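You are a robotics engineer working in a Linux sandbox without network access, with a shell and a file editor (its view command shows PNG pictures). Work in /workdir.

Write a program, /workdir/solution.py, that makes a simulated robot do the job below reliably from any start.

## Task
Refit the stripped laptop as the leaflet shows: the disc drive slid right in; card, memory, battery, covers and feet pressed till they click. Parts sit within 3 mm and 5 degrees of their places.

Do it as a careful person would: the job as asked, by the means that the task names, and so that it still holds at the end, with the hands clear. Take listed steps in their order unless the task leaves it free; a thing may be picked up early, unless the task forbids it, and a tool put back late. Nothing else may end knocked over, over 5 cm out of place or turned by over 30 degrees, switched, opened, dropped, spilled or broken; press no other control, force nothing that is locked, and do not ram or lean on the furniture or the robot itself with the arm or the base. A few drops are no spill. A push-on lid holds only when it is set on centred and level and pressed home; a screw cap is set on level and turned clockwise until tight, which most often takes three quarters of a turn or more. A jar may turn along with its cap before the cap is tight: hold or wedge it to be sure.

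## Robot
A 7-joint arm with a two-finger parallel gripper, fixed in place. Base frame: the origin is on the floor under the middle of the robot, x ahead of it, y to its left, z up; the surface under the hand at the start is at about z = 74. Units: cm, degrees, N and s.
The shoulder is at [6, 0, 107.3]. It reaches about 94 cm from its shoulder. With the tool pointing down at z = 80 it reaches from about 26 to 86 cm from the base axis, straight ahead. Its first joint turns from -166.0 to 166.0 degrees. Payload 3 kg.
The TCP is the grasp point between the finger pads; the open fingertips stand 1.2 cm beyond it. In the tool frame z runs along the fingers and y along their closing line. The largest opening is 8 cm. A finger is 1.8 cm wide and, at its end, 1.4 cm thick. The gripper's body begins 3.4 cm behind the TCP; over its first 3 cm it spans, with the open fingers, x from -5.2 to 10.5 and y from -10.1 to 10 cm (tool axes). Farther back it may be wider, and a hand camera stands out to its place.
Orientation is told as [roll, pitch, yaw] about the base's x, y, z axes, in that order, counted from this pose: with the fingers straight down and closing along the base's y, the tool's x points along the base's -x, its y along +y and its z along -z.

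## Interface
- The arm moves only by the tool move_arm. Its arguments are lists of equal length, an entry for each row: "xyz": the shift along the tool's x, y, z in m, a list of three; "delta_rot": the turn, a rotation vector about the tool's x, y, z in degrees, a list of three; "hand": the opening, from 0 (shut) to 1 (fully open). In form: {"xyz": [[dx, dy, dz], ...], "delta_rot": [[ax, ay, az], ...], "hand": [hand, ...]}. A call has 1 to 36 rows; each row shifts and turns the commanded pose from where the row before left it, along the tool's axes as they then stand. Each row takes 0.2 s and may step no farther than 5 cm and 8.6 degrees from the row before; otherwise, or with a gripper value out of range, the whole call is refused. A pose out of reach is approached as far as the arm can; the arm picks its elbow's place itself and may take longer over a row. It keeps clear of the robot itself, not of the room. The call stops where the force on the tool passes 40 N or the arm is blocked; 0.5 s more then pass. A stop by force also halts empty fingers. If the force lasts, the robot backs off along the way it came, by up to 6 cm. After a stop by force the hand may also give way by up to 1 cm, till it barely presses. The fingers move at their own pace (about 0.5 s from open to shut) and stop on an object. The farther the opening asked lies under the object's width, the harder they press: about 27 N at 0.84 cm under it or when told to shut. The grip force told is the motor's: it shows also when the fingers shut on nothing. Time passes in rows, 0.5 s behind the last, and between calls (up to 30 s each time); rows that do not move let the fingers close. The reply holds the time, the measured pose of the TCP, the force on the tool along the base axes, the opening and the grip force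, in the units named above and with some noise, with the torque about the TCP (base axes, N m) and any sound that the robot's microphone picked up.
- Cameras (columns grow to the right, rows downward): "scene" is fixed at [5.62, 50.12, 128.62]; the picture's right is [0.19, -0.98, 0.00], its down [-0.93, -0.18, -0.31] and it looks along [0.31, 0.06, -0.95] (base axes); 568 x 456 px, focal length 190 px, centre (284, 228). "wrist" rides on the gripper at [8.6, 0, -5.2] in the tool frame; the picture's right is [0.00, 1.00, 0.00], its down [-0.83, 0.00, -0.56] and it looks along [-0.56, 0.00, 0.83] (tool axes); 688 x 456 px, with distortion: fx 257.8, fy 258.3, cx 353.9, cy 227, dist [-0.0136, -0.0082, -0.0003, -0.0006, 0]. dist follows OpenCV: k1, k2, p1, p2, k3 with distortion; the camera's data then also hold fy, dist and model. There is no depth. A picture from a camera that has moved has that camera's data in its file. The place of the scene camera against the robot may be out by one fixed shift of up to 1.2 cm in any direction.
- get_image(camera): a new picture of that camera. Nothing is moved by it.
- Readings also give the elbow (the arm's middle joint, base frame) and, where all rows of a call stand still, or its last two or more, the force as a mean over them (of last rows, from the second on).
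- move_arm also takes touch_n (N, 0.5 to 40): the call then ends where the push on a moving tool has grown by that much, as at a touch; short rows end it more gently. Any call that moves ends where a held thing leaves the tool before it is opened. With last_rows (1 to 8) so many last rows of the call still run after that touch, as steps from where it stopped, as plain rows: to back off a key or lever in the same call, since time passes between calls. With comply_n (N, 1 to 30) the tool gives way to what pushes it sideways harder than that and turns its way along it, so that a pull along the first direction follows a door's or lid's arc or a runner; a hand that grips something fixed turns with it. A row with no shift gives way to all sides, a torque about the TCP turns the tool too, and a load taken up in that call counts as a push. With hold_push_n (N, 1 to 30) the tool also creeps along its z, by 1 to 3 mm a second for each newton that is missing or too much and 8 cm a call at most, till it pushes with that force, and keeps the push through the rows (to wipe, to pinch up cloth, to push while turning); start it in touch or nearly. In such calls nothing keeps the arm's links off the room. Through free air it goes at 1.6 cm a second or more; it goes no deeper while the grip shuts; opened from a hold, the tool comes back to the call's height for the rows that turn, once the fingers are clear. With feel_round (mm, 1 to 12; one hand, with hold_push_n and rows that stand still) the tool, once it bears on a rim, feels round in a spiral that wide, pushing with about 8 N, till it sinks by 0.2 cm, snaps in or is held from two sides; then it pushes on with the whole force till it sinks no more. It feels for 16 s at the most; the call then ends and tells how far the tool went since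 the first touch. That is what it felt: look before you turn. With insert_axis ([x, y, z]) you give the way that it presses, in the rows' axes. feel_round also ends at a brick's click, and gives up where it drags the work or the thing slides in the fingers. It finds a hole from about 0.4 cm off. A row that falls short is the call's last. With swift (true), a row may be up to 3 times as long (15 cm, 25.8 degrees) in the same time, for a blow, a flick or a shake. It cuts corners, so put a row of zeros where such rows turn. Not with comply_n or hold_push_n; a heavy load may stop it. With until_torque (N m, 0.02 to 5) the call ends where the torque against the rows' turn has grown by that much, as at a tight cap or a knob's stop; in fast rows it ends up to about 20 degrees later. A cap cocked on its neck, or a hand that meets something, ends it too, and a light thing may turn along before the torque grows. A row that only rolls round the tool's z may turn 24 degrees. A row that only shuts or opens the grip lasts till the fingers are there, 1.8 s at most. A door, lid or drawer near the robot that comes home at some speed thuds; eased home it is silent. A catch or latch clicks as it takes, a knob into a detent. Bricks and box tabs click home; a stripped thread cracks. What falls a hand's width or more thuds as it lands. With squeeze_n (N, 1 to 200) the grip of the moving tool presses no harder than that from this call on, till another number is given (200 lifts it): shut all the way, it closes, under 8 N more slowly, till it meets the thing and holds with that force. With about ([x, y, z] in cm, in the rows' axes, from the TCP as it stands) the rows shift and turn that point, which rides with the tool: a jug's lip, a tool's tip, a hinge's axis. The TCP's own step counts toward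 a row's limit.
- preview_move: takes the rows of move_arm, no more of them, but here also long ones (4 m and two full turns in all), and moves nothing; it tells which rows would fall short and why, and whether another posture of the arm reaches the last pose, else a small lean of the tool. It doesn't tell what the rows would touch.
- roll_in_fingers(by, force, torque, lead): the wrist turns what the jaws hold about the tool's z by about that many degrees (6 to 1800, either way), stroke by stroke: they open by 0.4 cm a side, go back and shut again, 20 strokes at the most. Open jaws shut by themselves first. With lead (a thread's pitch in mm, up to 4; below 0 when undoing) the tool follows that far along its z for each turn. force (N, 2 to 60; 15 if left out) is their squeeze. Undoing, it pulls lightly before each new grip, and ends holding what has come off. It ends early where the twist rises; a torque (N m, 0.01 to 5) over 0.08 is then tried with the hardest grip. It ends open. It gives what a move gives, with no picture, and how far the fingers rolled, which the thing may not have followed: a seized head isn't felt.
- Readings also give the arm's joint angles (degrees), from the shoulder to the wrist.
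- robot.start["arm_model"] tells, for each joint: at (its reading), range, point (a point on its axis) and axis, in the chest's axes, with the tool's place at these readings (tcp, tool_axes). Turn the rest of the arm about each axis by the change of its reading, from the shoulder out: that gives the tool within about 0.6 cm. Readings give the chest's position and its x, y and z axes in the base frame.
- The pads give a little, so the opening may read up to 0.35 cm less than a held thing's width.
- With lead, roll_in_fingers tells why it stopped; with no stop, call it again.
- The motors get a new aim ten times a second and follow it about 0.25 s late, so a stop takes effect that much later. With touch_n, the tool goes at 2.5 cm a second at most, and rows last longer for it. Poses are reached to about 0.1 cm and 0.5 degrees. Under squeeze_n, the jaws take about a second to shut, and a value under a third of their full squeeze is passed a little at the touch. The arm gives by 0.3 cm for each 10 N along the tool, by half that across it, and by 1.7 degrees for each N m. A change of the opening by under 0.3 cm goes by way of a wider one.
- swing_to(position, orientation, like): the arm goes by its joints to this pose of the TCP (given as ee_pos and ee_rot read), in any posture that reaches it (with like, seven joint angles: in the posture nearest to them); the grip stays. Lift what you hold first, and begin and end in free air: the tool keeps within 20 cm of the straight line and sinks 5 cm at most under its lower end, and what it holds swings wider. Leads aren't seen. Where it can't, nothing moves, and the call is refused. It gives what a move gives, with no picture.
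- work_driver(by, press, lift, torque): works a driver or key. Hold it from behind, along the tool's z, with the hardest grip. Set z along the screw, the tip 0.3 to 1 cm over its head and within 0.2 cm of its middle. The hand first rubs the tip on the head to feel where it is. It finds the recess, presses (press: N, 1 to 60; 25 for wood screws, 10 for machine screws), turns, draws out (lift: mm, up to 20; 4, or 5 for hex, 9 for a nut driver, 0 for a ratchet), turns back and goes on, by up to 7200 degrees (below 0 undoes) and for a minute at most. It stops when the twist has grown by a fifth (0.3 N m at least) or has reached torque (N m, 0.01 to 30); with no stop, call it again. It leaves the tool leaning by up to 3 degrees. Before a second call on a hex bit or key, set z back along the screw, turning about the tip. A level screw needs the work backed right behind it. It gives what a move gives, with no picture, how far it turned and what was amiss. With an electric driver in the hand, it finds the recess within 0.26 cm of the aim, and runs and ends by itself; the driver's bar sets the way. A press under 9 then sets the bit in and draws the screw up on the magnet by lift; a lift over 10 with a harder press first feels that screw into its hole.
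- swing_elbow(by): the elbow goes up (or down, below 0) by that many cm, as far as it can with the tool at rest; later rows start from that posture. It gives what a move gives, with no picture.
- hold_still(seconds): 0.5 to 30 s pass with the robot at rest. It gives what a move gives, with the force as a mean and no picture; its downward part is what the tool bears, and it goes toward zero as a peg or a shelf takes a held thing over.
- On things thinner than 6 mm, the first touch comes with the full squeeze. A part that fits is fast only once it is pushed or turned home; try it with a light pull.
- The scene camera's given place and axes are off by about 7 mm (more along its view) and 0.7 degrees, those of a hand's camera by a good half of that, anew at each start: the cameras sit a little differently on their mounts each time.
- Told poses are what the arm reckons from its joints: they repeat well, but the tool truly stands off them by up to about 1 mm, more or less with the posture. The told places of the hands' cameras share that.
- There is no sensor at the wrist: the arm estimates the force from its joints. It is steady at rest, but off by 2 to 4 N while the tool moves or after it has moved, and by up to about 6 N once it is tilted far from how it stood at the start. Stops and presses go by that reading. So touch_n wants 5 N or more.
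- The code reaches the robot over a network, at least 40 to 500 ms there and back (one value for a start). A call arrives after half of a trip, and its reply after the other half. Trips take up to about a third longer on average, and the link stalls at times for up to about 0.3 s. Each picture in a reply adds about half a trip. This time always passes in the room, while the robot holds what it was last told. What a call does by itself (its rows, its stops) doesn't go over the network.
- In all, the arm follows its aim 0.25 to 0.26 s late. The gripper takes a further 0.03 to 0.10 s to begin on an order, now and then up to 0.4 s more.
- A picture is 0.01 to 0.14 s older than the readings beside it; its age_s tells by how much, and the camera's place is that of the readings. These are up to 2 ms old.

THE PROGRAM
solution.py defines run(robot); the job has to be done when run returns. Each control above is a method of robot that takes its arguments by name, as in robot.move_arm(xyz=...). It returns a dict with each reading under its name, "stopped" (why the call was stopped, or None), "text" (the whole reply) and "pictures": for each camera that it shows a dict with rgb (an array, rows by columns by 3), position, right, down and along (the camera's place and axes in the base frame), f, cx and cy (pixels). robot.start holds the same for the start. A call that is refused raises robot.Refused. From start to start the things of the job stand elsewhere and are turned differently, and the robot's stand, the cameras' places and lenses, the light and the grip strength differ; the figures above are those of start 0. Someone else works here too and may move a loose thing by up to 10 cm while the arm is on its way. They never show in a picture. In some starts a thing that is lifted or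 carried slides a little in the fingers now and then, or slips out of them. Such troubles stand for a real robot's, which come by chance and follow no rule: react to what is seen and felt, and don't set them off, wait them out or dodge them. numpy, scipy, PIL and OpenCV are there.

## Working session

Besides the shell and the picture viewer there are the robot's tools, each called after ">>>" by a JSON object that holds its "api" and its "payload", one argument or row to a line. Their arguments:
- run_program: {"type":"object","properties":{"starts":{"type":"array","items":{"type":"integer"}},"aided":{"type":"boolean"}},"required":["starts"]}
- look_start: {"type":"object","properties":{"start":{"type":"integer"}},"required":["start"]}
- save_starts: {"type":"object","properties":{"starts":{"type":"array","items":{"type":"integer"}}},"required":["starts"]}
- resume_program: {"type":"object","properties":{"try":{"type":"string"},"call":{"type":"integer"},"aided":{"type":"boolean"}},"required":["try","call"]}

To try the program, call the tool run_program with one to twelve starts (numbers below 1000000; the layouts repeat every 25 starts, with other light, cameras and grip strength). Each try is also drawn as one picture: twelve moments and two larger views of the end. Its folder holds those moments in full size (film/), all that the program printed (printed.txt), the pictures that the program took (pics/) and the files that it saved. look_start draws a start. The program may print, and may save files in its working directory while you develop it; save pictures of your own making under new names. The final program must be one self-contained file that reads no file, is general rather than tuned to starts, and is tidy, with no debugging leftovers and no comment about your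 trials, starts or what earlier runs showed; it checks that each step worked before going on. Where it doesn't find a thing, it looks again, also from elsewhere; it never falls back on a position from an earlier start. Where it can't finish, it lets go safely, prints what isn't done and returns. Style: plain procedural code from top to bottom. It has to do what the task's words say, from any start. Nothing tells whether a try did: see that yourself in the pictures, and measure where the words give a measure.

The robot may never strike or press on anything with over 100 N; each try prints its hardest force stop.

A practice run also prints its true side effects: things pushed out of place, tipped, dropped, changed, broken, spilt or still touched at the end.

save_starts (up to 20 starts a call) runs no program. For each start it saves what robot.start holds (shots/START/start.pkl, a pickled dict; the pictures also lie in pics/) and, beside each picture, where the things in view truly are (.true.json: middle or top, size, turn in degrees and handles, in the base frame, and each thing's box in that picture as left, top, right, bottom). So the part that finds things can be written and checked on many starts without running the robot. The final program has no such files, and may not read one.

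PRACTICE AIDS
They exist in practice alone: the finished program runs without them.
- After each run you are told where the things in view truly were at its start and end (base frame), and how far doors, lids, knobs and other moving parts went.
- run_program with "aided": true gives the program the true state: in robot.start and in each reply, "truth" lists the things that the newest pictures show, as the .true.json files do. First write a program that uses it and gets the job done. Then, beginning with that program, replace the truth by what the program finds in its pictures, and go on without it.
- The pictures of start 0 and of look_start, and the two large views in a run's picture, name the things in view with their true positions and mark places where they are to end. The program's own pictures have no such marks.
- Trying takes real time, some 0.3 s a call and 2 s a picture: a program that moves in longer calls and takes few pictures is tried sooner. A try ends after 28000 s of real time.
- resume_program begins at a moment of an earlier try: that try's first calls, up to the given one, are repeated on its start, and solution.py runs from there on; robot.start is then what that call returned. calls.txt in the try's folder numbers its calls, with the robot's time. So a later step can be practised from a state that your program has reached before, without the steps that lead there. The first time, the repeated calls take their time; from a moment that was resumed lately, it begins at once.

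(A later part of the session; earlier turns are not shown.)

```bash
cd /workdir; cat src/10_shapes.py; ls runs/054_start605/pics | sed -n 25,50p; cat dev/mont.py
```

```text
# ---------------------------------------------------------------- shapes

COLOURS = ("dark", "print", "light", "metal", "green", "gold", "copper", "blue", "grey", "colourless")


def rectangle(x0, x1, y0, y1):
    return [(x0, y0), (x1, y0), (x1, y1), (x0, y1)]


def circle(x, y, radius):
    return [(x + radius * np.cos(a), y + radius * np.sin(a)) for a in np.arange(20) * np.pi / 10]


def line(*points):
    return [("edge", a, b) for a, b in zip(points, points[1:])]


def outline(corners, z):
    return line(*[(x, y, z) for x, y in corners + corners[:1]])


def paint(corners, z, colour):
    return [("face", corners, z, colour)] if colour else []


def patch(corners, z, colour):
    return outline(corners, z) + paint(corners, z, colour)


def solid(x0, x1, y0, y1, z0, z1):
    return [("solid", (min(x0, x1), min(y0, y1), z0), (max(x0, x1), max(y0, y1), z1))]


def box(x0, x1, y0, y1, z0, z1, colour):
    corners = rectangle(x0, x1, y0, y1)
    uprights = [("edge", (x, y, z0), (x, y, z1)) for x, y in corners if z1 - z0 > 0.7]
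    return solid(x0, x1, y0, y1, z0, z1) + patch(corners, z1, colour) + outline(corners, z0) + uprights


def colour_spots(faces):
    """Groups of spots, round a thing and then on each of its colours as seen from above: points, colour and weight."""
    corners = np.concatenate([face[0] for face in faces])
    rim = float(np.clip(0.12 * np.ptp(corners, axis=0).min(), 0.6, 2.0))
    low, scale = corners.min(0) - 2 * rim, 12 / rim
    labels = np.zeros(((corners.max(0) + 2 * rim - low) * scale).astype(int)[::-1], np.uint8)
    for number, face in enumerate(faces):
        cv2.fillPoly(labels, [np.round((face[0] - low) * scale).astype(np.int32)], number + 1)
    even = cv2.morphologyEx(labels, cv2.MORPH_GRADIENT, np.ones((3, 3))) == 0
    colours = np.array([-1] + [COLOURS.index(face[2]) for face in faces])[labels]
    heights = np.array([faces[0][1]] + [face[1] for face in faces])[labels]
    groups = []
    for colour in np.unique(colours):
        y, x = np.nonzero(even & (colours == colour) & (cv2.dilate(labels, np.ones((25, 25))) > 0))
        points = np.random.default_rng(0).permutation(np.c_[low + np.c_[x, y] / scale, heights[y, x]])
        groups.append((points[:int(np.clip(len(x) ** 0.5, 10, 48))], colour, len(x) ** 0.3))
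    total = sum(weight for _, _, weight in groups[1:])
    return [(groups[0][0], COLOURS.index(faces[0][2]), 0.7)] + [(p, c, weight / total) for p, c, weight in groups[1:]]


def shape(pieces, spacing=0.2):
    """Points along a thing's edges, the boxes that make its bulk, and spots of its colours."""
    points, tangents, lines = [], [], []
    for number, (_, a, b) in enumerate(p for p in pieces if p[0] == "edge"):
        along = np.subtract(b, a)
        count = max(1, int(min(length(along) / spacing, 8 + length(along) / spacing / 3)))
        points += [a + along * (i + 1) / (count + 1) for i in range(count)]
        tangents += [along / length(along)] * count
        lines += [number] * count
    faces = [p[1:] for p in pieces if p[0] == "face"]
    return {"points": np.array(points).reshape(-1, 3), "tangents": np.array(tangents).reshape(-1, 3),
            "lines": np.array(lines, int), "spots": colour_spots(faces) if faces else None,
            "solids": np.array([p[1:] for p in pieces if p[0] == "solid"], float).reshape(-1, 2, 3)}


def laptop_pieces():
    top, ledge = 3.2, 2.95
    pieces = paint(rectangle(-16.7, 16.7, -11.4, 11.4), top, "dark") + solid(-16.66, 16.66, -11.38, 11.38, 0, 1.38)
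    pieces += line((-16.67, -10.4, top), (-16.67, 10.4, top)) + line((16.67, -10.4, top), (16.67, 10.4, top))
    pieces += line((-15.7, -11.38, top), (15.7, -11.38, top)) + line((-10.2, 11.38, 1.38), (10.2, 11.38, 1.38))
    pieces += solid(-16.66, -2.9, -11.38, 5.2, 1, top) + solid(16.1, 16.66, -11.38, 5.2, 1, top)
    pieces += line(*[(-16.67, y, z) for y, z in ((-10.05, 1.47), (-10.05, 2.85), (2.85, 2.85), (2.85, 1.47), (-10.05, 1.47))])
    pieces += solid(-2.9, 16.1, -11.1, 4.9, 1, 1.7) + solid(-1.26, 2.86, -0.85, 3.25, 1, 1.96)
    pieces += solid(4.65, 7.95, -2, 1.4, 1, 2.2)
    pieces += solid(-2.9, -2.6, -11.1, 4.9, 1, ledge) + solid(15.8, 16.1, -11.1, 4.9, 1, ledge)
    for y0, y1, inner0, inner1 in ((-11.38, -11.1, -11.38, -10.8), (-2.9, -2.5, -3.2, -2.2), (4.9, 5.2, 4.6, 5.2)):
        pieces += solid(-2.9, 16.1, y0, y1, 1, top) + solid(-2.9, 16.1, inner0, inner1, 1, ledge)
    for s in (-1, 1):
        rim = [(15.7, 11.38), (10.25, 11.38), (10.25, 6.62), (2.2, 6.62), (2.2, 5.2), (0, 5.2)]
        pieces += line(*[(s * x, y, top) for x, y in rim])
        pieces += solid(s * 10.25, s * 16.66, 5.2, 11.38, 1, top) + solid(s * 2.2, s * 10.25, 5.2, 6.62, 1, top)
        pieces += outline(rectangle(s * 12.27, s * 14.73, 8.07, 9.53), top)
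    for y0, y1 in ((-11.1, -2.9), (-2.5, 4.9)):
        pieces += outline(rectangle(-2.9, 16.1, y0, y1), top)
        pieces += patch(rectangle(-2.6, 15.8, y0 + 0.3, y1 - 0.3), ledge, "blue")
    pieces += patch(rectangle(-13.12, -7.3, -8.71, -6.47), 3.24, "light")
    pieces += patch(rectangle(-1.26, 2.86, -0.85, 3.25), 2.23, "light")
    pieces += patch(rectangle(5.2, 7.4, -1.5, 0.9), 2.2, "dark") + line((4.6, 1.47, 2.46), (8.0, 1.47, 2.46))
    for s in (-1, 1):
        pieces += solid(0.8 + s * 1.8, 0.8 + s * 2.06, -0.85, 3.25, 1.7, 2.23)
        pieces += solid(4.6, 8.0, s * 1.57 - 0.3, s * 1.77 - 0.3, 1.7, 2.46)
        for t in (-1, 1):
            pieces += solid(0.8 + s * 1.1, 0.8 + s * 2.06, 1.2 + t * 1.8, 1.2 + t * 2.05, 1.7, 2.23)
            pieces += solid(6.3 + s * 1.42, 6.3 + s * 1.65, t * 1.05 - 0.3, t * 1.57 - 0.3, 1.7, 2.55)
    for x in (0.6, 5.2):
        pieces += patch(rectangle(x - 1.0, x + 1.3, -10.0, -4.0), 2.31, "dark") + solid(x - 1.8, x + 1.8, -10.5, -3.5, 1, 2.3)
        pieces += line((x - 1.33, -10, 2.32), (x - 1.33, -4, 2.32)) + line((x - 1.8, -8.7, 2.3), (x - 1.8, -5.3, 2.3))
        pieces += solid(x - 1.8, x + 1.8, -10.68, -10.45, 1.7, 2.75) + solid(x - 1.8, x + 1.8, -3.55, -3.32, 1.7, 2.75)
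    pieces += patch(rectangle(8.4, 14.8, -9.3, -4.7), 2.06, "dark") + solid(7.42, 7.62, -9.9, -4.1, 1.7, 2.55)
    return pieces


def leaflet_pieces():
    """The leaflet's lowest row of pictures, in the plane of its sheet."""
    pieces = paint(rectangle(-21, 21, 0, 9.4), 0, "dark") + patch(rectangle(-21, 21, 0, 9.4), 0, "light")
    pieces += outline(rectangle(-20.1, -12.1, 0.85, 9.4), 0) + outline(rectangle(4.2, 20.2, 0.85, 9.4), 0)
    pieces += patch([(-18.2, 1.6), (-12.6, 3.2), (-14, 6.5), (-19.7, 4.9)], 0, "metal")
    pieces += patch([(-7.3, 1.2), (1.5, 3.8), (-0.7, 8.7), (-9.5, 6.2)], 0, "dark")
    return pieces + patch(rectangle(7.2, 17.3, 1.3, 8.0), 0, "dark") + solid(-21.5, 21.5, -1, 12, -0.1, 0)


def memory_pieces():
    pieces = box(-1.5, 1.5, -3.38, 3.38, 0, 0.26, "green") + paint(rectangle(-1.5, -1.18, -3.23, 3.23), 0.27, "gold")
    pieces += line((-1.18, -3.2, 0.27), (-1.18, 3.2, 0.27))
    for x in (-0.53, 0.76):
        for y in (-2.4, -0.9, 0.9, 2.4):
            pieces += patch(rectangle(x - 0.46, x + 0.46, y - 0.62, y + 0.61), 0.31, "dark")
    return pieces


def pipe_pieces():
    tube = [(1.5, -0.45), (2.35, -0.45), (4.4, 2.15), (8.3, 2.15), (8.3, 3.05), (3.95, 3.05), (1.9, 0.45), (1.5, 0.45)]
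    pieces = box(-2.85, 2.85, -1.79, 1.79, 0.56, 0.75, "copper") + solid(-1.5, 1.5, -1.75, 1.75, 0.55, 1.12)
    pieces += line(*[(x, y, 1.12) for x, y in [(1.5, 1.75), (-1.5, 1.75), (-1.5, -1.75), (1.5, -1.75)] + tube[:4]])
    pieces += line(*[(x, y, 1.12) for x, y in tube[4:] + [(1.5, 1.75)]]) + paint(tube, 1.12, "copper")
    pieces += line((4.4, 2.15, 0.88), (8.3, 2.15, 0.88)) + line((4.4, 3.05, 0.88), (8.3, 3.05, 0.88))
    pieces += solid(4.0, 8.3, 2.15, 3.05, 0.88, 1.12) + box(8.32, 13.08, 2.1, 3.08, 0.02, 1.15, "copper")
    return pieces + outline(circle(-2.35, 1.2, 0.27)[::2], 0.75) + outline(circle(2.35, -1.2, 0.27)[::2], 0.75)


def cover_pieces(half, vented):
    pieces = box(-9.45, 9.45, -half, half, 0, 0.2, "dark") + solid(-2.3, 2.3, -0.62, 0.62, 0.2, 1.05)
    pieces += outline(rectangle(-2.35, 2.35, -0.65, 0.65), 1.05)
    for s in (-1, 1):
        if vented:
            for y0, y1 in ((-2.5, -0.3), (0.3, 2.5)):
                pieces += paint(rectangle(s * 3.4, s * 8.6, y0, y1), 0.22, "print")
                for x in np.arange(3.5, 8.6, 2.5):
                    pieces += outline(rectangle(s * x - 0.11, s * x + 0.11, y0, y1), 0.24)
        else:
            pieces += paint(rectangle(s * 4.0, s * 8.0, -0.32, 0.32), 0.22, "print")
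            pieces += line((s * 7.4, 0.34, 0.22), (s * 3.96, 0.34, 0.22), (s * 3.96, -0.34, 0.22), (s * 7.4, -0.34, 0.22))
    return pieces


def finger_pieces(opening):
    """The fingers in the tool frame: the edges of their pads that face the camera, and their bulk."""
    pieces = solid(-3.2, 2.2, -10, 10, -6, -3.9)
    for s in (-1, 1):
        y = opening / 2
        pieces += line((0.9, s * (y + 0.3), 0.94), (0.9, s * (y + 0.85), 0.94))
        pieces += line((0.9, s * (y + 0.94), 0.75), (0.9, s * (y + 0.94), -0.55))
        pieces += line((-0.9, s * (y + 0.35), -0.57), (-0.9, s * (y + 0.8), -0.57))
        pieces += solid(-0.95, 0.95, s * (y - 0.05), s * (y + 1.5), -0.75, 1.27)
        pieces += solid(-1.1, 1.1, s * (y + 0.7), s * (y + 2.8), -3.6, -0.6)
        pieces += solid(-1.1, 1.1, s * y, s * (y + 2.8), -3.6, -2.6)
    return pieces


PIECES = {
    "laptop": laptop_pieces(),
    "leaflet": leaflet_pieces(),
    "processor": box(-1.75, 1.75, -1.75, 1.75, 0, 0.31, "green")
    + patch(rectangle(-0.9, 0.9, -0.6, 0.6), 0.35, "colourless")
    + patch([(-1.65, -1.65), (-0.79, -1.65), (-1.65, -0.79)], 0.33, "gold"),
    "fan": box(-2.36, 2.36, -2.36, 2.36, 0.05, 0.92, "dark") + paint(circle(0, 0, 1.9), 0.92, "print")
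    + patch(circle(0, 0, 0.92), 1.02, "light"),
    "heat pipe": pipe_pieces(),
    "card": box(-1.35, 1.35, -1.5, 1.5, 0, 0.3, "green") + patch(rectangle(-1.1, 1.1, -0.78, 1.22), 0.32, "light")
    + paint(rectangle(-1.2, 1.2, -1.5, -1.2), 0.31, "gold") + line((-1.2, -1.2, 0.31), (1.2, -1.2, 0.31)),
    "memory": memory_pieces(),
    "disk": box(-3.89, 3.89, -2.69, 2.69, 0.04, 0.78, "metal") + patch(rectangle(-3.25, 2.35, -2.1, 2.1), 0.8, "light")
    + paint(rectangle(-2.9, 2.0, -1.8, 1.8), 0.8, "metal") + paint(rectangle(3.4, 3.9, -1.9, 1.9), 0.8, "dark")
    + line((3.9, -1.9, 0.8), (3.4, -1.9, 0.8), (3.4, 1.9, 0.8), (3.9, 1.9, 0.8)),
    "drive": box(-6.08, 6.67, -6.38, 6.38, 0.02, 1.27, "metal") + box(-6.67, -6.1, -6.58, 6.58, 0, 1.4, "dark")
    + patch(rectangle(-2.6, 3.2, -3.92, 3.92), 1.3, "light") + paint(rectangle(-2.4, 2.8, -3.6, 3.6), 1.3, "metal")
    + patch(rectangle(0.44, 1.66, -3.58, 3.58), 1.3, "gold"),
    "vented cover": cover_pieces(3.65, True),
    "plain cover": cover_pieces(4.05, False),
    "battery": box(-10.15, 10.15, -2.3, 2.3, 0.05, 1.83, "dark") + paint(rectangle(-7.2, 0, -1.2, 1.4), 1.85, "print")
    + patch(rectangle(3.8, 6.2, -2.4, -1.5), 1.88, "light") + outline(rectangle(-7.18, -0.33, -1.3, -0.52), 1.88),
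    "foot": paint(rectangle(-1.55, 1.55, -1.15, 1.15), 0.8, "grey") + box(-1.145, 1.145, -0.645, 0.645, 0.055, 1.545, None),
}
SHAPES = {name: shape(pieces) for name, pieces in PIECES.items()}

# The leaflet's steps: each part, and its pose in the laptop's frame.
STEPS = [("processor", pose([0.8, 1.2, 1.96])), ("fan", pose([11.4, 0.4, 1.7])), ("heat pipe", pose([0.8, 1.2, 1.7], 0.5)),
         ("card", pose([6.3, -0.3, 2.2])), ("memory", pose([5.2, -7, 2.3])), ("memory", pose([0.6, -7, 2.3])),
         ("disk", pose([11.6, -7, 2.06])), ("drive", pose([-10.5, -3.6, 1.47])),
         ("vented cover", pose([6.6, 1.2, 2.97])), ("plain cover", pose([6.6, -7, 2.97])),
         ("battery", pose([0, 9.02, 1.38])), ("foot", pose([13.5, 8.8, 2.72])), ("foot", pose([-13.5, 8.8, 2.72]))]

# Where a part can be gripped, best first: x, y, height of the fingertips for a full grip, yaw of the hand, width there.
GRIPS = {
    "processor": [(0, 0, -0.47, 0, 3.5), (0, 0, -0.47, 90, 3.5)],
    "fan": [(0, 0, 0.12, 90, 4.8), (0, 0, 0.12, 0, 4.8)],
    "heat pipe": [(0.3, 0, 0.33, 0, 3.6), (0, -1.0, 0, 90, 5.7), (9.4, 2.6, 0.2, 0, 1.0), (12, 2.6, 0.2, 0, 1.0)],
    "card": [(0, 0, -0.46, 90, 2.7), (0, 0, -0.46, 0, 3.0)],
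    "memory": [(0, 0, -0.48, 90, 3.0), (0, 0, -0.48, 0, 6.76)],
    "disk": [(0, 0, 0.05, 0, 5.4), (0, 0, 0.05, 90, 7.75)],
    "vented cover": [(0, 0, 0.27, 0, 1.4), (0, 0, 0.27, 90, 4.8)],
    "plain cover": [(0, 0, 0.27, 0, 1.4), (0, 0, 0.27, 90, 4.8)],
    "battery": [(0, 0, 0.93, 0, 4.75)],
    "foot": [(0, 0, 0.62, 0, 1.4), (0, 0, 0.62, 90, 2.4), (0, 0, 0.62, 45, 2.65), (0, 0, 0.62, -45, 2.65)],
}

# How far along its edges a part can also be gripped off its middle.
LEEWAY = {"processor": 1.3, "fan": 1.5, "card": 1.0, "memory": 1.4, "disk": 2.8, "battery": 2.0}

# The parts that click home.
CLICKS = ("card", "memory", "vented cover", "plain cover", "battery", "foot")

# A foot looks alike after each quarter turn about its length; on its side it feels wider, upside down it doesn't click.
FOOT_ROLLS = [turn([angle, 0, 0], [0, 0, 0.8]) for angle in (0, 90, 180, 270)]

# A place before the drive's bay, on the stand that leads to it, with room for the drive to turn.
BEFORE_BAY = (-27.3, -9.0, 1.5)

# The turn about its upright that leaves a part looking and fitting the same.
TURNS = {"fan": 90, "vented cover": 180, "plain cover": 180, "foot": 180}


045_wrist.json
045_wrist.png
049_wrist.json
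049_wrist.png
054_wrist.json
054_wrist.png
058_wrist.json
058_wrist.png
062_wrist.json
062_wrist.png
072_wrist.json
072_wrist.png
075_wrist.json
075_wrist.png
078_wrist.json
078_wrist.png
092_wrist.json
092_wrist.png
095_wrist.json
095_wrist.png
099_wrist.json
099_wrist.png
102_wrist.json
102_wrist.png
107_wrist.json
107_wrist.png
exec(open('/workdir/dev/eng.py').read())
import json
def mont(run,a,b,L,yaw,n=6,s=.4,skip=1):
    T=pose([*L,74],yaw);t=[]
    fs=sorted(glob.glob(f'/workdir/runs/{run}/pics/*_wrist.json'),key=lambda f:int(os.path.basename(f).split('_')[0]))
    for f in fs:
        k=int(os.path.basename(f).split('_')[0])
        if a<=k<=b:
            c=json.load(open(f));tool=camera_of(c)@inverse(M0);p=apply(inverse(T),tool[:3,3])
            t.append(label(cv2.resize(cv2.imread(f[:-4]+'png')[...,::-1],None,fx=s,fy=s,interpolation=cv2.INTER_AREA),'%d %s'%(k,p.round(1))))
    print(len(t));save(chunks(t[::skip][:42],n))
```

```bash
cd /workdir; python -c "
import cv2,numpy as np
d='runs/054_start605/pics/'
im=[cv2.imread(d+f) for f in ('058_wrist.png','062_wrist.png','072_wrist.png','075_wrist.png')]
cv2.imwrite('dev/a.png',np.vstack([np.hstack(im[:2]),np.hstack(im[2:])]))
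"; cat dev/mkd.sh; cat dev/dbg*.py | head -120; ls dev
```

```text
#!/bin/bash
cd /workdir; cat src/*.py dev/dbg.py > solution.py; echo "$1" >> solution.py; python3 -m py_compile solution.py; date


# ======== debug layer
import pickle,time,os,sys,traceback
np.set_printoptions(suppress=True,linewidth=220,precision=2)
_BASE=['stopped','text','time','ee_pos','ee_rot','contact_force','torque','gripper_width','gripper_force','joint angles','elbow',"joints allow a turn about the tool's z of",'chest position','chest axes','truth','pictures','mean force','stops so far','arm_model']
_D=dict(n=0,depth=0,log=None,job=None,sum=[],t0=time.time())
def _log(*a): print('  '*_D['depth']+' '.join(str(x) for x in a),file=_D['log'],flush=True)
def _rel(T):
    R=inverse(_D['job']['laptop'])@T;return np.r_[R[:3,3],gap(np.eye(4),pose(yaw=-yaw_of(R))@R)[3:5],yaw_of(R)]
def _fmt(x):
    if isinstance(x,np.ndarray) and x.shape==(4,4): return str(_rel(x if x[2,2]>-.3 else x@FLIP))
    if isinstance(x,dict): return x.get('name','v%s'%x.get('id','') if 'image' in x else '')
    if isinstance(x,(list,tuple)): return '('+','.join(_fmt(i) for i in x[:5])+')'
    if isinstance(x,(float,np.floating)): return '%.2f'%x
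    return str(x)
class _R:
    def __init__(s,r): s.r=r;s.start=r.start;s.Refused=r.Refused
    def __getattr__(s,n):
        def f(**k):
            try: r=getattr(s.r,n)(**k)
            except s.r.Refused as e: _log('REFUSED',n,str(e)[:200]);raise
            _D['n']+=1;_D['last']=r
            if 'left the tool' in str(r.get('stopped'))+r['text']: _D['sum'].append('SLIP#%d'%_D['n'])
            if 'limit at' in str(r.get('stopped')): _D['sum'].append('FORCE#%d'%_D['n'])
            if r.get('heard'): _D['sum'].append(r['heard'])
            if time.time()-_D['t0']>LIMIT: raise SystemExit('time limit')
            ex=[(a[:40],str(v)[:110]) for a,v in r.items() if a not in _BASE]+([r['stopped'][:80]] if r.get('stopped') and n!='move_arm' else [])
            if n!='get_image' and(n=='move_arm' or ex):
                L=_D['job']['laptop'];_log('#%d'%_D['n'],n[:2],'t%.0f'%r['time'],_rel(tool_of(r)@FLIP),'F',(np.array(r.get('mean force',r['contact_force']))@L[:3,:3]).round(1),'w',r['gripper_width'],*ex)
            return r
        return f
def _wrap(name,args=True):
    g=globals()[name]
    def f(*a,**k):
        if args:_log(name,*[_fmt(x) for x in a[1:]]);_D['depth']+=1
        h0=_D['job']['hold']
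        try: r=g(*a,**k)
        finally: _D['depth']-=args
        job=_D['job']
        if name=='track_held' and job['hold'] is not None and h0 is not None and (length(gap(h0,job['hold'])[:3])>.22 or length(gap(h0,job['hold'])[3:])>4): _D['sum'].append('slid#%d%s'%(_D['n'],gap(h0,job['hold'])[[0,2,4]].round(2).tolist()))
        if name=='track_held' and job['hold'] is None: _log('LOST')
        elif name=='track_held': _log('held',gap(np.eye(4),FLIP@job['hold']@pose(yaw=-yaw_of(FLIP@job['hold']))),'yaw %.1f'%yaw_of(FLIP@job['hold']),'s %.2f'%job['held support'],'at',_fmt(a[1]['pose']),_fmt(a[2]),r)
        elif name=='track_laptop': _log('laptop',job['laptop'][:3,3],'%.2f'%yaw_of(job['laptop']),'s %.2f'%_D['sup'],_fmt(a[1]),r)
        elif name=='choose_grasp': _log('grasp',None if r is None else (r[0],_fmt(a[1]['pose']@r[1]),r[3],'lift',release_height(job,a[1],r[1],r[2])))
        elif name=='pin_down': _log('pin',a[1]['name'],_fmt(r),_fmt(a[3]) if len(a[3])<4 else '')
        elif name=='ease_in': _log('ease_in',_fmt(a[1]),a[3:],'left %.2f'%r)
        else: _log('->',name,_fmt(r))
        if name in('grip','put_in','press','set_aside','search','inspect','line_up_drive','start_drive','push_drive'): _D['sum'].append(name[:4]+('' if r is True or r is np.True_ or name in('press','set_aside') else ':'+','.join('%.2g'%round(x,2) for x in r) if isinstance(r,np.ndarray) else ':'+_fmt(r)))
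        return r
    globals()[name]=f
for _n in('find_laptop','survey','search','locate','grip','set_aside','put_in','inspect','press','bed_fins','line_up_drive','start_drive','push_drive'):_wrap(_n)
for _n in('track_held','track_laptop','choose_grasp','pin_down','find_leaflet','refit','ease_in'):_wrap(_n,False)
_fit=fit
def fit(*a,**k):
    r=_fit(*a,**k);_D['sup']=r[1];return r
_travel=travel
def travel(job,T,*l):
    r=_travel(job,T,*l)
    _D['nt']=0 if r else _D.get('nt',0)+1
    if not r:_log('no travel',_fmt(T),job['reading']['stopped'],job['reading']['joint angles'])
    if _D['nt']>60: raise SystemExit('too many failed travels')
    return r
_look=look
def look(job):
    v=_look(job);v['id']=_D['n']
    pickle.dump(dict(view={k:x for k,x in v.items() if k not in('image','colours','blockers')},rgb=cv2.imencode('.png',np.asarray(_D['last']['pictures']['wrist']['rgb'],np.uint8))[1],width=width(job),truth=_D['last'].get('truth'),job={k:x for k,x in job.items() if k not in('robot','views','reading')}),open('v%d.pkl'%_D['n'],'wb'))
    return v
def run(robot):
    _D['log']=open('log.txt','w');robot=_R(robot);t0=time.time()
    if RESUME:
        job=pickle.load(open(RESUME,'rb'));_D['n']=job.pop('n');job['robot']=robot;_D['job']=job;job.setdefault('reading',robot.start)
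        for p,(n,s) in zip(job['parts'],STEPS): p['seat']=s;p.setdefault('doubts',[])
    else:
        job=_D['job']=begin(robot)
        if not find_laptop(job): print('NO LAPTOP');return
        find_parts(job);_log('parts',*['\n   %s %s'%(p['name'],_fmt(p['pose'])) for p in job['parts']])
    for _ in range(26):
        todo=[(i,part) for i,part in enumerate(job['parts']) if not(part['fitted'] or part.get('skipped') or (ONLY and i not in ONLY))]
        if not todo: break
        i,part=todo[0]
        job['reading']={k:v for k,v in job['reading'].items() if k!='pictures'}
        pickle.dump(dict({k:x for k,x in job.items() if k!='robot'},n=_D['n']),open('job%d_%d.pkl'%(i,_D['n']),'wb'))
        _log('=====',i,part['name'],'call',_D['n']);_D['sum']=[];n0=_D['n']
        part['fitted']=fit_drive(job,part) if part['name']=='drive' else fit_part(job,part)
        part['skipped']=not part['fitted']
        if VERBOSE or not part['fitted'] or len(_D["sum"])>(7 if part["name"]=="battery" else 5) or any(w[:4] in('slid','SLIP','FORC','sear') for w in _D['sum']): print(i,part['name'],n0,'OK' if part['fitted'] else 'FAILED',*_D['sum'][:14])
        if not part['fitted'] and not GO_ON: break
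    look_at(job,job['laptop'][:3,3],0,18,20)
    print('fitted',sum(bool(p['fitted']) for p in job['parts']),'clicks',sum(p['clicked'] for p in job['parts']),'calls',_D['n'],'t',job['reading']['time'],'real %.0f'%(time.time()-t0),'L',job['laptop'][:3,3],'%.2f'%yaw_of(job['laptop']))
_run=run
def run(robot):
    try: _run(robot)
    except Exception as e: print('CRASH',repr(e),[(f.name,f.lineno) for f in traceback.extract_tb(e.__traceback__) if f.name!='f'][2:])
LIMIT=900;RESUME=None;ONLY=None;GO_ON=True;VERBOSE=True
a.png
ba.py
ba2.py
bays.py
cg.py
cov.py
cv.py
dbg.py
e1.py
e10.py
e2.py
e3.py
e4.py
e5.py
e6.py
e7.py
e8.py
e9.py
ed.py
eng.py
f1.py
f2.py
fchain.py
fcov.py
fp.py
ft.py
ins.py
k1.py
lg.sh
lib0.py
lp.py
matches.pkl
mk.sh
mkd.sh
mont.py
mv.py
mvcov.py
og.py
ov.py
poses21.pkl
probe_bat.py
probe_drive.py
probe_far.py
pt.py
rows.pkl
sh.py
sh.sh
sh2.sh
sheet.py
sur.py
sv.py
t1.py
tab.py
tab2.py
tl.py
top.py
tr.py
ver.py
views21.pkl
vis0.py
xlib.py
```

View /workdir/dev/a.png

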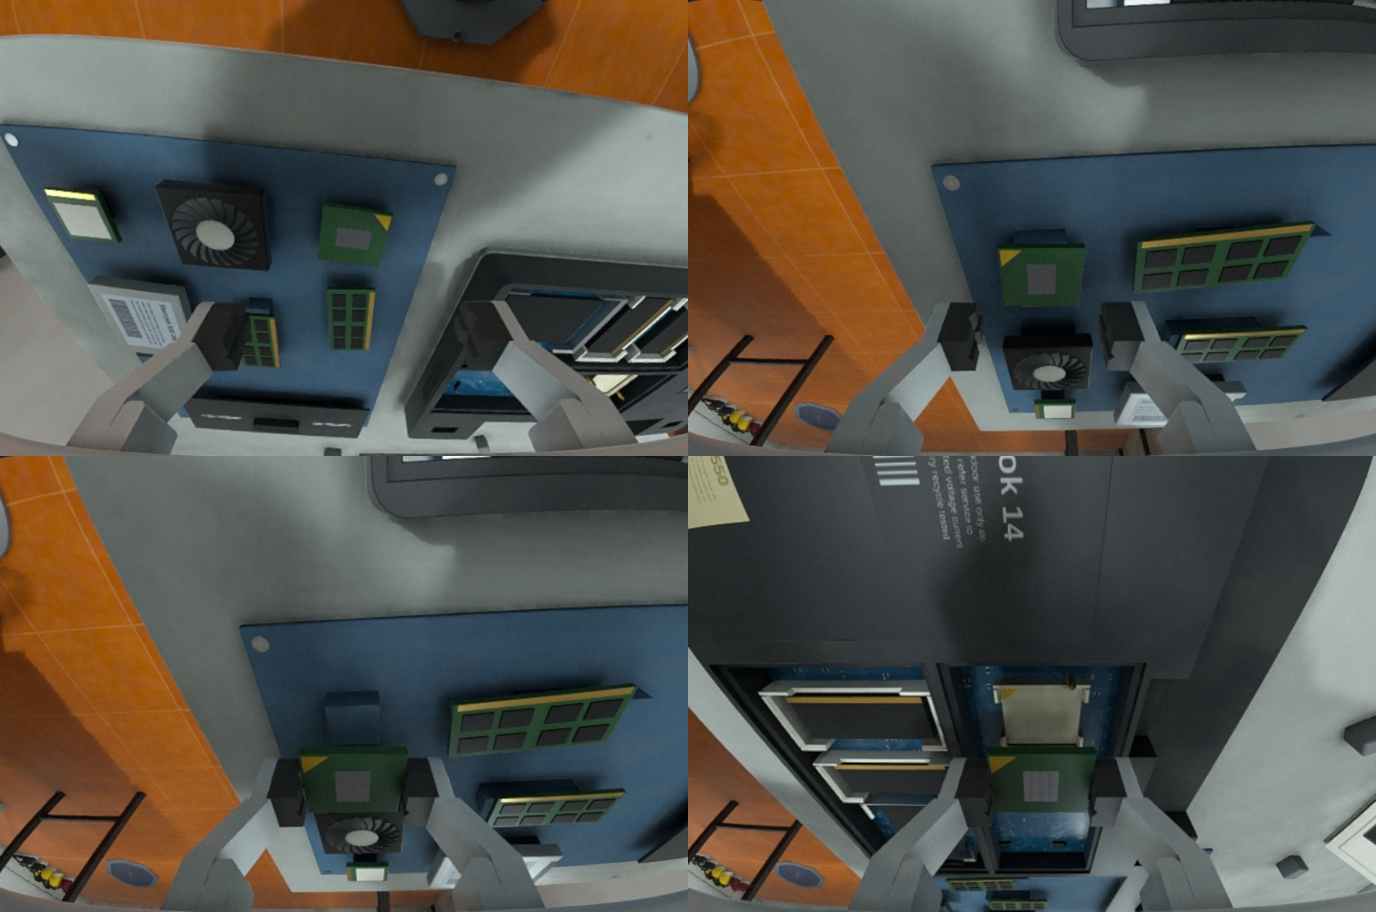

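```bash
cd /workdir; python -c "
import cv2,numpy as np
d='runs/054_start605/pics/'
im=[cv2.imread(d+f) for f in ('078_wrist.png','092_wrist.png','095_wrist.png','107_wrist.png')]
cv2.imwrite('dev/a.png',np.vstack([np.hstack(im[:2]),np.hstack(im[2:])]))
"; for r in runs/05[03]_*; do grep -B3 -A2 "limit at" $r/log.txt | cut -c1-220 | head -0; done; ls runs | tail -50 | tr '\n' ' '; sed -n 1,200p src/40_find.py | grep -n "def look_at" -A28
```

```text
045_start409 045_start410 045_start411 045_start412 045_start414 046_start250 047_start405 047_start409 047_start414 047_start500 048_start500 049_start409 050_start501 050_start502 050_start503 050_start504 050_start506 050_start507 050_start508 050_start510 050_start511 050_start512 050_start513 050_start515 051_start512 052_start512 053_start516 053_start517 053_start518 053_start519 053_start520 053_start521 053_start522 053_start523 053_start524 053_start525 053_start530 053_start534 054_start600 054_start602 054_start605 054_start606 054_start609 054_start611 054_start612 054_start614 054_start616 054_start617 054_start619 054_start621 77:def look_at(job, point, side=0.0, height=CRUISE, pitch=0.0):
78-    """A view of the point from as nearly over it as the hand can go, turned by side from the arm's direction."""
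79-    toward, attempts = bearing(job, point), 0
80-    for ahead, left, extra in sorted(grid(np.arange(-18, 16, 3), np.arange(-9, 10, 3), (0, -30, 30)),
81-                                     key=lambda place: length(place / [1, 1, 5])):
82-        position = apply(pose([point[0], point[1], job["laptop"][2, 3] + height], toward), [ahead, left, 0])
83-        tool = hand_at(position, toward + side + extra, pitch)
84-        x, y, z = apply(inverse(tool @ job["mount"]), point)
85-        if (33.5 < radius(job, backed(tool, 21)[:3, 3]) < 76 and abs(x) < 0.7 * z and -0.55 * z < y < 0.6 * z
86-                and hand_clear(job, raised(tool, -1), 8, 8, [])):
87-            attempts += 1
88-            if travel(job, tool) or attempts == 3:
89-                break
90-    move(job, rest=1, opening=None if holding(job) else 8)
91-    return look(job)
92-
93-
94-def find_laptop(job):
95-    """Finds the laptop in the room's picture or by looking round, and calibrates the hand's camera on it."""
96-    laptop, level, bounds = SHAPES["laptop"], pose([0, 0, BENCH + 3.2]), (-60, 105, -100, 100)
97-    scene = make_view(job["robot"].start["pictures"]["scene"])
98-    plan = chart([classify(scene, white_of([scene]))], level, bounds, 0.7)
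99-    plan["layers"][np.linalg.norm(plan["points"][..., :2], axis=2) < 24] = 0
100-    hints = [T for _, T in candidates(laptop, plan, 6) if 25 < radius(job, T[:3, 3]) < 75][:2]
101-    places = [(bearing(job, T[:3, 3]), np.clip(radius(job, T[:3, 3]) - 4, 40, 52), side) for T in hints for side in (0, 35)]
102-    places += [(bearing(job, job["tool"][:3, 3]) + turned, 46, 0) for turned in (0, 35, -35, 70, -70, 105, -105)]
103-    for toward, distance, side in places:
104-        position = apply(pose([*job["shoulder"][:2], BENCH + 18], toward), [distance, 0, 0])
105-        if not travel(job, hand_at(position, toward + side, 12)):
```

View /workdir/dev/a.png

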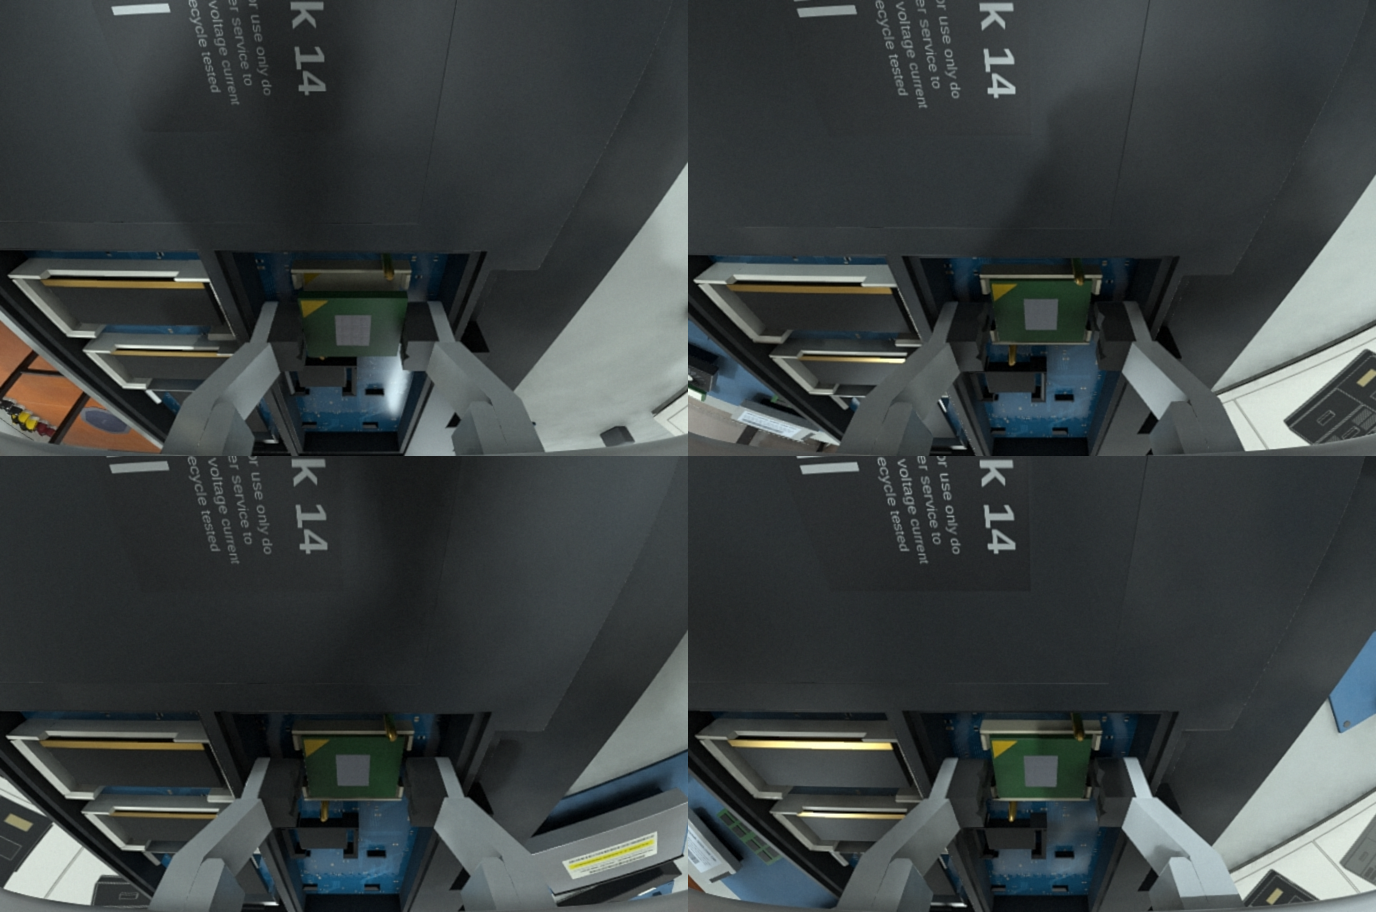

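```bash
cd /workdir; for r in runs/050_start50[1-4] runs/053_start51[67] runs/053_start52[15] runs/053_start530; do echo "== $r"; awk '/===== 0/{f=1} f&&/put_in/{g=1} g&&/inspect/{exit} g' $r/log.txt | grep -v "^ *laptop" | tail -8 | cut -c1-260; done
```

```text
== runs/050_start501
  #71 mo t140 [ 0.63  1.22  3.65  0.2  -0.   -0.42] F [0.1 1.6 0.2] w 3.41
  #72 mo t141 [ 0.66  1.2   3.55  0.2  -0.   -0.42] F [ 0.1  1.3 -0.5] w 3.41
  #73 mo t142 [ 0.66  1.23  3.42  0.2  -0.   -0.42] F [ 0.4  2.5 -0.6] w 3.41
  #74 mo t144 [ 0.64  1.22  3.21  0.2  -0.   -0.42] F [-0.7  0.  -0.6] w 3.41
  ease_in [ 0.7   1.21  2.75  0.21 -0.16 -0.41] (0.8, np.float64(0.48)) left 0.45
  #75 mo t145 [ 0.63  1.2   3.22  0.1   0.1  -0.42] F [-1.1  0.2  0.5] w 3.9
  #76 mo t147 [ 0.75  1.19  5.45  0.2   0.1  -0.42] F [-0.9  0.2  0.3] w 3.9
-> put_in True
== runs/050_start502
  held [-0.01  0.01 -0.71  0.09 -0.33 -0.  ] yaw -0.8 s 0.80 at [ 0.72  1.23  2.86  0.06  0.54 -0.1 ] v67 True
  #68 mo t131 [ 0.78  1.26  3.45 -0.3   0.3   0.69] F [-1.1  1.4 -0.5] w 3.4
  #69 mo t132 [ 0.84  1.21  3.47 -0.3   0.3   0.69] F [-0.8  1.3 -0.6] w 3.4
  #70 mo t133 [ 0.82  1.19  3.27 -0.3   0.3   0.69] F [-0.7  2.4 -1.4] w 3.4
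  ease_in [ 0.81  1.19  2.67 -0.09  0.33  0.79] (0.8, np.float64(0.56)) left 0.60
  #71 mo t134 [ 0.83  1.2   3.28 -0.3   0.3   0.69] F [-0.5  2.5 -1.1] w 3.9
  #72 mo t136 [ 0.82  1.11  5.46 -0.3   0.3   0.69] F [ 1.2  2.8 -1.7] w 3.9
-> put_in True
== runs/050_start503
  held [-0.03  0.01 -1.21  0.18 -0.51 -0.  ] yaw -90.1 s 0.78 at [ 0.82  1.21  2.89  0.95 -0.1  -0.04] v62 True
  #63 mo t118 [ 0.82  1.24  3.92 -0.2   0.5  90.07] F [-0.7  0.1  0.7] w 3.39
  #64 mo t120 [ 0.8   1.26  3.74 -0.2   0.5  90.07] F [-0.8  0.2  0.7] w 3.39
  #65 mo t121 [ 0.8   1.26  3.53 -0.2   0.5  90.07] F [-1.1  0.1  0.9] w 3.39
  ease_in [ 0.81  1.24  3.17 -0.18  0.51 90.1 ] (0.8, np.float64(0.36)) left 0.35
  #66 mo t122 [ 0.8   1.27  3.53 -0.2   0.5  90.07] F [-0.5  0.4  0.8] w 3.89
  #67 mo t124 [ 0.82  1.27  5.78 -0.2   0.5  90.07] F [-0.9  1.3  0.5] w 3.89
-> put_in True
== runs/050_start504
  held [-0.01 -0.   -1.16  0.4   0.78  0.  ] yaw -89.6 s 0.82 at [ 0.8   1.23  2.84  0.56 -0.22  0.22] v61 True
  #62 mo t106 [ 0.79  1.21  3.95 -0.6  -0.8  89.86] F [-1.3  2.1  1.2] w 3.38
  #63 mo t107 [ 0.78  1.18  3.7  -0.6  -0.8  89.86] F [-2.4  1.   0. ] w 3.38
  #64 mo t108 [ 0.79  1.18  3.46 -0.6  -0.8  89.86] F [-0.1  0.2 -0.9] w 3.38
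  ease_in [ 0.79  1.2   3.12 -0.4  -0.78 89.62] (0.8, np.float64(0.4)) left 0.34
  #65 mo t110 [ 0.79  1.18  3.46 -0.6  -0.8  89.86] F [-0.3  0.7 -0.2] w 3.89
  #66 mo t111 [ 0.78  1.18  5.71 -0.6  -0.8  89.86] F [-2.2 -0.1  0.1] w 3.89
-> put_in True
== runs/053_start516
  #106 mo t165 [ 0.75  1.27  4.08  0.1  -0.3  90.25] F [-0.1  0.6  0.9] w 3.39
  #107 mo t165 [ 0.86  1.21  3.95  0.1  -0.3  90.25] F [-0.8  1.4  0.4] w 3.39
  #108 mo t166 [ 0.84  1.22  3.72  0.1  -0.3  90.25] F [-1.1  1.3  0. ] w 3.39
  #109 mo t168 [ 0.85  1.22  3.5   0.1  -0.3  90.25] F [-1.  -0.   0.5] w 3.39
  ease_in [ 0.8   1.24  3.21  0.08 -0.06 90.08] (0.8, np.float64(0.28)) left 0.29
  #110 mo t169 [ 0.85  1.22  3.51  0.1  -0.3  90.25] F [-0.9  0.1  0.3] w 3.87
  #111 mo t171 [ 0.86  1.22  5.66  0.1  -0.3  90.25] F [-1.7 -0.4 -1.2] w 3.87
-> put_in True
== runs/053_start517
  #72 mo t126 [  0.8    1.11   3.87  -0.   -10.3   90.13] F [-0.4 -0.8  0. ] w 3.41
  #73 mo t127 [  0.84   0.99   3.75  -0.   -10.3   90.13] F [-0.6 -0.2  0.8] w 3.41
  #74 mo t128 [  0.8    1.08   3.88  -0.   -10.3   90.13] F [0.3 0.3 0.4] w 3.41
  #75 mo t129 [  0.79   1.1    3.63  -0.   -10.3   90.13] F [ 0.2 -0.1  1. ] w 3.41
  ease_in [ 0.8   1.06  2.86  0.   -9.99 90.21] (np.float64(0.96), np.float64(0.76)) left 0.77
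  #76 mo t130 [  0.89   1.14   3.68  -0.2  -10.    90.11] F [ 1.  -1.5  3.2] w 4.4 ('stopped in row 2', 'the force on the tool passed its limit at 40 N (the readings are from after the stop); the commanded pose is n')
  #77 mo t132 [  0.99   0.76   5.81  -0.2  -10.    90.01] F [ 0.2 -0.7  0.2] w 3.89
-> put_in True
== runs/053_start521
  #71 mo t141 [ 0.78  1.24  3.38 -0.3   0.4   0.3 ] F [1.6 0.4 0.5] w 3.39
  #72 mo t142 [ 0.77  1.23  3.47 -0.2   0.4   0.3 ] F [ 1.3 -0.1 -0.1] w 3.39
  #73 mo t143 [ 0.87  1.17  3.47 -0.3   0.4   0.3 ] F [ 2.  -0.4 -0.1] w 3.39
  #74 mo t144 [ 0.86  1.14  3.24 -0.3   0.4   0.3 ] F [ 0.9 -1.4 -0.8] w 3.39
  ease_in [ 0.82  1.2   2.63 -0.2   0.13  0.11] (0.8, np.float64(0.6)) left 0.61
  #75 mo t146 [ 0.86  1.17  3.26 -0.2   0.4   0.3 ] F [ 0.7 -0.7 -0.7] w 3.87
  #76 mo t148 [ 0.91  1.16  5.44 -0.3   0.4   0.4 ] F [ 0.3  1.7 -1. ] w 3.89
-> put_in True
== runs/053_start525
  #64 mo t115 [  0.86   1.27   3.6   -0.4    0.9  179.57] F [ 2.8 -0.2 -0.6] w 3.4
  held [ 0.07  0.02 -0.7   0.42 -0.98 -0.  ] yaw 179.6 s 0.76 at [ 0.81  1.25  2.9  -0.02 -0.   -0.83] v65 True
  #66 mo t116 [   0.88    1.24    3.43   -0.3     0.9  -179.89] F [1.4 1.  0. ] w 3.4
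  #67 mo t117 [   0.89    1.21    3.3    -0.3     0.9  -179.89] F [1.8 2.2 0.6] w 3.4
  ease_in [   0.86    1.21    2.66   -0.42    0.98 -179.61] (0.8, np.float64(0.6)) left 0.65
  #68 mo t118 [   0.9     1.17    3.3    -0.3     0.9  -179.39] F [1.9 0.7 0.9] w 3.89
  #69 mo t120 [   0.8     1.25    5.46   -0.4     0.9  -179.39] F [-0.2 -0.1 -0.7] w 3.91
-> put_in True
== runs/053_start530
  #63 mo t116 [ 0.87  1.18  3.58 -0.4  -0.6   0.53] F [0.1 1.8 0.1] w 3.4
  held [-0.09 -0.   -0.73  0.26  0.21 -0.  ] yaw -0.7 s 0.75 at [ 0.78  1.17  2.85 -0.12 -0.29 -0.21] v64 True
  #65 mo t118 [ 0.9   1.17  3.53 -0.5  -0.1   0.57] F [-0.2  1.5  0.4] w 3.4
  #66 mo t120 [ 0.9   1.17  3.26 -0.5  -0.1   0.57] F [-1.1  1.4  0.4] w 3.4
  ease_in [ 0.89  1.21  2.69 -0.26 -0.21  0.74] (0.8, np.float64(0.56)) left 0.57
  #67 mo t121 [ 0.9   1.17  3.27 -0.5  -0.1   0.57] F [-0.7  1.9 -0.3] w 3.9
  #68 mo t123 [ 0.91  1.16  5.47 -0.5   0.    0.57] F [-0.4 -0.  -0.3] w 3.9
-> put_in True
```

```bash
cd /workdir; cat > solution.py <<'EOF'
import numpy as np
def run(robot):
    def show(r): print(r["text"].replace("\n"," | ")[:700]); print()
    show(robot.start)
    w=robot.start["gripper_width"]
    h=(w+0.52)/8
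    r=robot.move_arm(xyz=[[0,0,0]]*2,delta_rot=[[0,0,0]]*2,hand=[h]*2); show(r)
    r=robot.move_arm(xyz=[[0,0,-0.022/6]]*6,delta_rot=[[0,0,0]]*6,hand=[h]*6); show(r)
    robot.get_image(camera="wrist")
EOF
```

```text
(no output)
```

>>> {"api": "resume_program", "payload": {
  "try": "054_start605",
  "call": 67
}}

```text
start 605: the program ran to its end; ended at 148 s after 3 calls; force stops 0; side effects: lap body is still touched; lap chip does not stay where it was left; picture: runs/055_start605/film.png
truly, at the start (base frame, cm): laptop processor middle [43.8, 7.5, 75.5], turned -48.0 degrees; heat pipe middle [23.7, 66.5, 75.9], turned -45.0 degrees; laptop fan middle [48.6, 2.7, 75.8], turned -45.0 degrees; small solid-state disk middle [59.3, 4.4, 75.7], turned 41.0 degrees; slim disc drive middle [10.2, 48.5, 76.2], turned -45.0 degrees; wireless card middle [53.8, -2.3, 75.5], turned -46.0 degrees; laptop memory stick middle [48.6, 13.1, 75.4], turned -41.0 degrees; laptop memory stick middle [55.6, 10.7, 75.4], turned -45.0 degrees; long battery pack middle [-3.7, 65.1, 75.1], turned -101.0 degrees; vented bay cover middle [19.3, 58.2, 75.8], turned -44.0 degrees; plain bay cover middle [65.7, 21.5, 75.8], turned -48.0 degrees; push-in foot middle [52.5, 46.1, 74.8], turned -103.0 degrees; push-in foot middle [71.2, 36.5, 74.8], turned 122.0 degrees; stripped laptop middle [35.0, 33.6, 75.6], turned -45.0 degrees
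truly, at the end (base frame, cm): laptop processor middle [36.3, 33.9, 77.9], turned -45.0 degrees; heat pipe middle [23.7, 66.5, 75.9], turned -45.0 degrees; slim disc drive middle [10.2, 48.5, 76.2], turned -45.0 degrees; long battery pack middle [-3.7, 65.1, 75.1], turned -101.0 degrees; vented bay cover middle [19.3, 58.2, 75.8], turned -44.0 degrees; plain bay cover middle [65.7, 21.5, 75.8], turned -48.0 degrees; push-in foot middle [52.5, 46.1, 74.8], turned -103.0 degrees; push-in foot middle [71.2, 36.5, 74.8], turned 122.0 degrees; stripped laptop middle [34.9, 33.6, 77.3], turned -45.0 degrees; leaflet middle [59.9, 61.5, 87.3], turned -42.0 degrees
time: 140.1 | ee_pos: [36.43, 33.83, 77.3] | ee_rot: [-0.1, -0.6, -44.5] | contact_force: [-0.5, 0.2, 0.2] | torque: [0.0, -0.16, -0.11] | gripper_width: 3.4 | gripper_force: 43.9 | joint angles: [48.2, 22.3, -0.3, 144.0, -2.1, 13.8, 94.5] | elbow: [19.1, 14.59, 133.39] | joints allow a turn about the tool's z of: [70.0, -350.0] | chest position: [0.02, -0.0, 107.3] | chest axes: [[1.0, 0.0, 0.0], [0.0, 1.0, 0.0], [0.0, 0.0, 1.0]]

time: 142.2 | ee_pos: [36.41, 33.87, 77.32] | ee_rot: [0.0, -0.9, -44.5] | contact_force: [0.3, 0.7, 0.3] | mean force: [0.02, 0.73, 0.49] | torque: [0.0, -0.08, -0.13] | gripper_width: 3.67 | gripper_force: 0.1 | joint angles: [48.9, 22.3, -0.9, 144.0, -2.6, 13.7, 95.1] | elbow: [19.01, 14.72, 133.39] | joints allow a turn about the tool's z of: [70.0, -350.0] | chest position: [0.02, -0.0, 107.3] | chest axes: [[1.0, 0.0, 0.0], [0.0, 1.0, 0.0], [0.0, 0.0, 1.0]]

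time: 147.1 | ee_pos: [36.44, 33.85, 79.09] | ee_rot: [0.3, -1.3, -44.6] | contact_force: [1.1, -0.3, -13.5] | torque: [-0.07, -0.24, -0.03] | gripper_width: 3.93 | gripper_force: 0.1 | joint angles: [49.4, 19.2, -1.4, 145.0, -3.0, 15.6, 95.6] | elbow: [18.0, 13.7, 134.39] | joints allow a turn about the tool's z of: [70.0, -350.0] | chest position: [0.04, 0.02, 107.3] | chest axes: [[1.0, 0.0, -0.0002], [0.0, 1.0, -0.0002], [0.0002, 0.0002, 1.0]]
```

```bash
cd /workdir; cat > solution.py <<'EOF'
import numpy as np
def run(robot):
    def show(tag,r): print(tag,r["time"],r["ee_pos"],r["contact_force"],r["gripper_width"],r["gripper_force"],r["stopped"],[k for k in r if k not in ('stopped','text','time','ee_pos','ee_rot','contact_force','torque','gripper_width','gripper_force','joint angles','elbow',"joints allow a turn about the tool's z of",'chest position','chest axes','pictures','mean force','arm_model')])
    def go(tag,w,dz=0,n=1,**k):
        r=robot.move_arm(xyz=[[0,0,-dz/100/n]]*n,delta_rot=[[0,0,0]]*n,hand=[w/8]*n,**k); show(tag+" ask %.2f"%w,r); return r
    show("start",robot.start)
    go("open",3.92,n=2)
    robot.get_image(camera="wrist")
    show("still",robot.hold_still(seconds=0.5))
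    show("still",robot.hold_still(seconds=1.5))
    robot.get_image(camera="wrist")
    go("shut",0,n=2)
    go("open",3.92,n=1)
    go("shut",0,n=2)
    go("open",3.80,n=1)
    go("shut",0,n=2)
    go("open",3.72,n=1)
    go("up",3.72,2.2,6)
    go("up",3.72,2.2,6)
    for w in (3.92,3.92,4.3,4.7,5.2,5.8,5.7,5.3,4.8,3.4,3.92,3.4,3.92):
        go("air",w)
    robot.get_image(camera="wrist")
EOF
```

```text
(no output)
```

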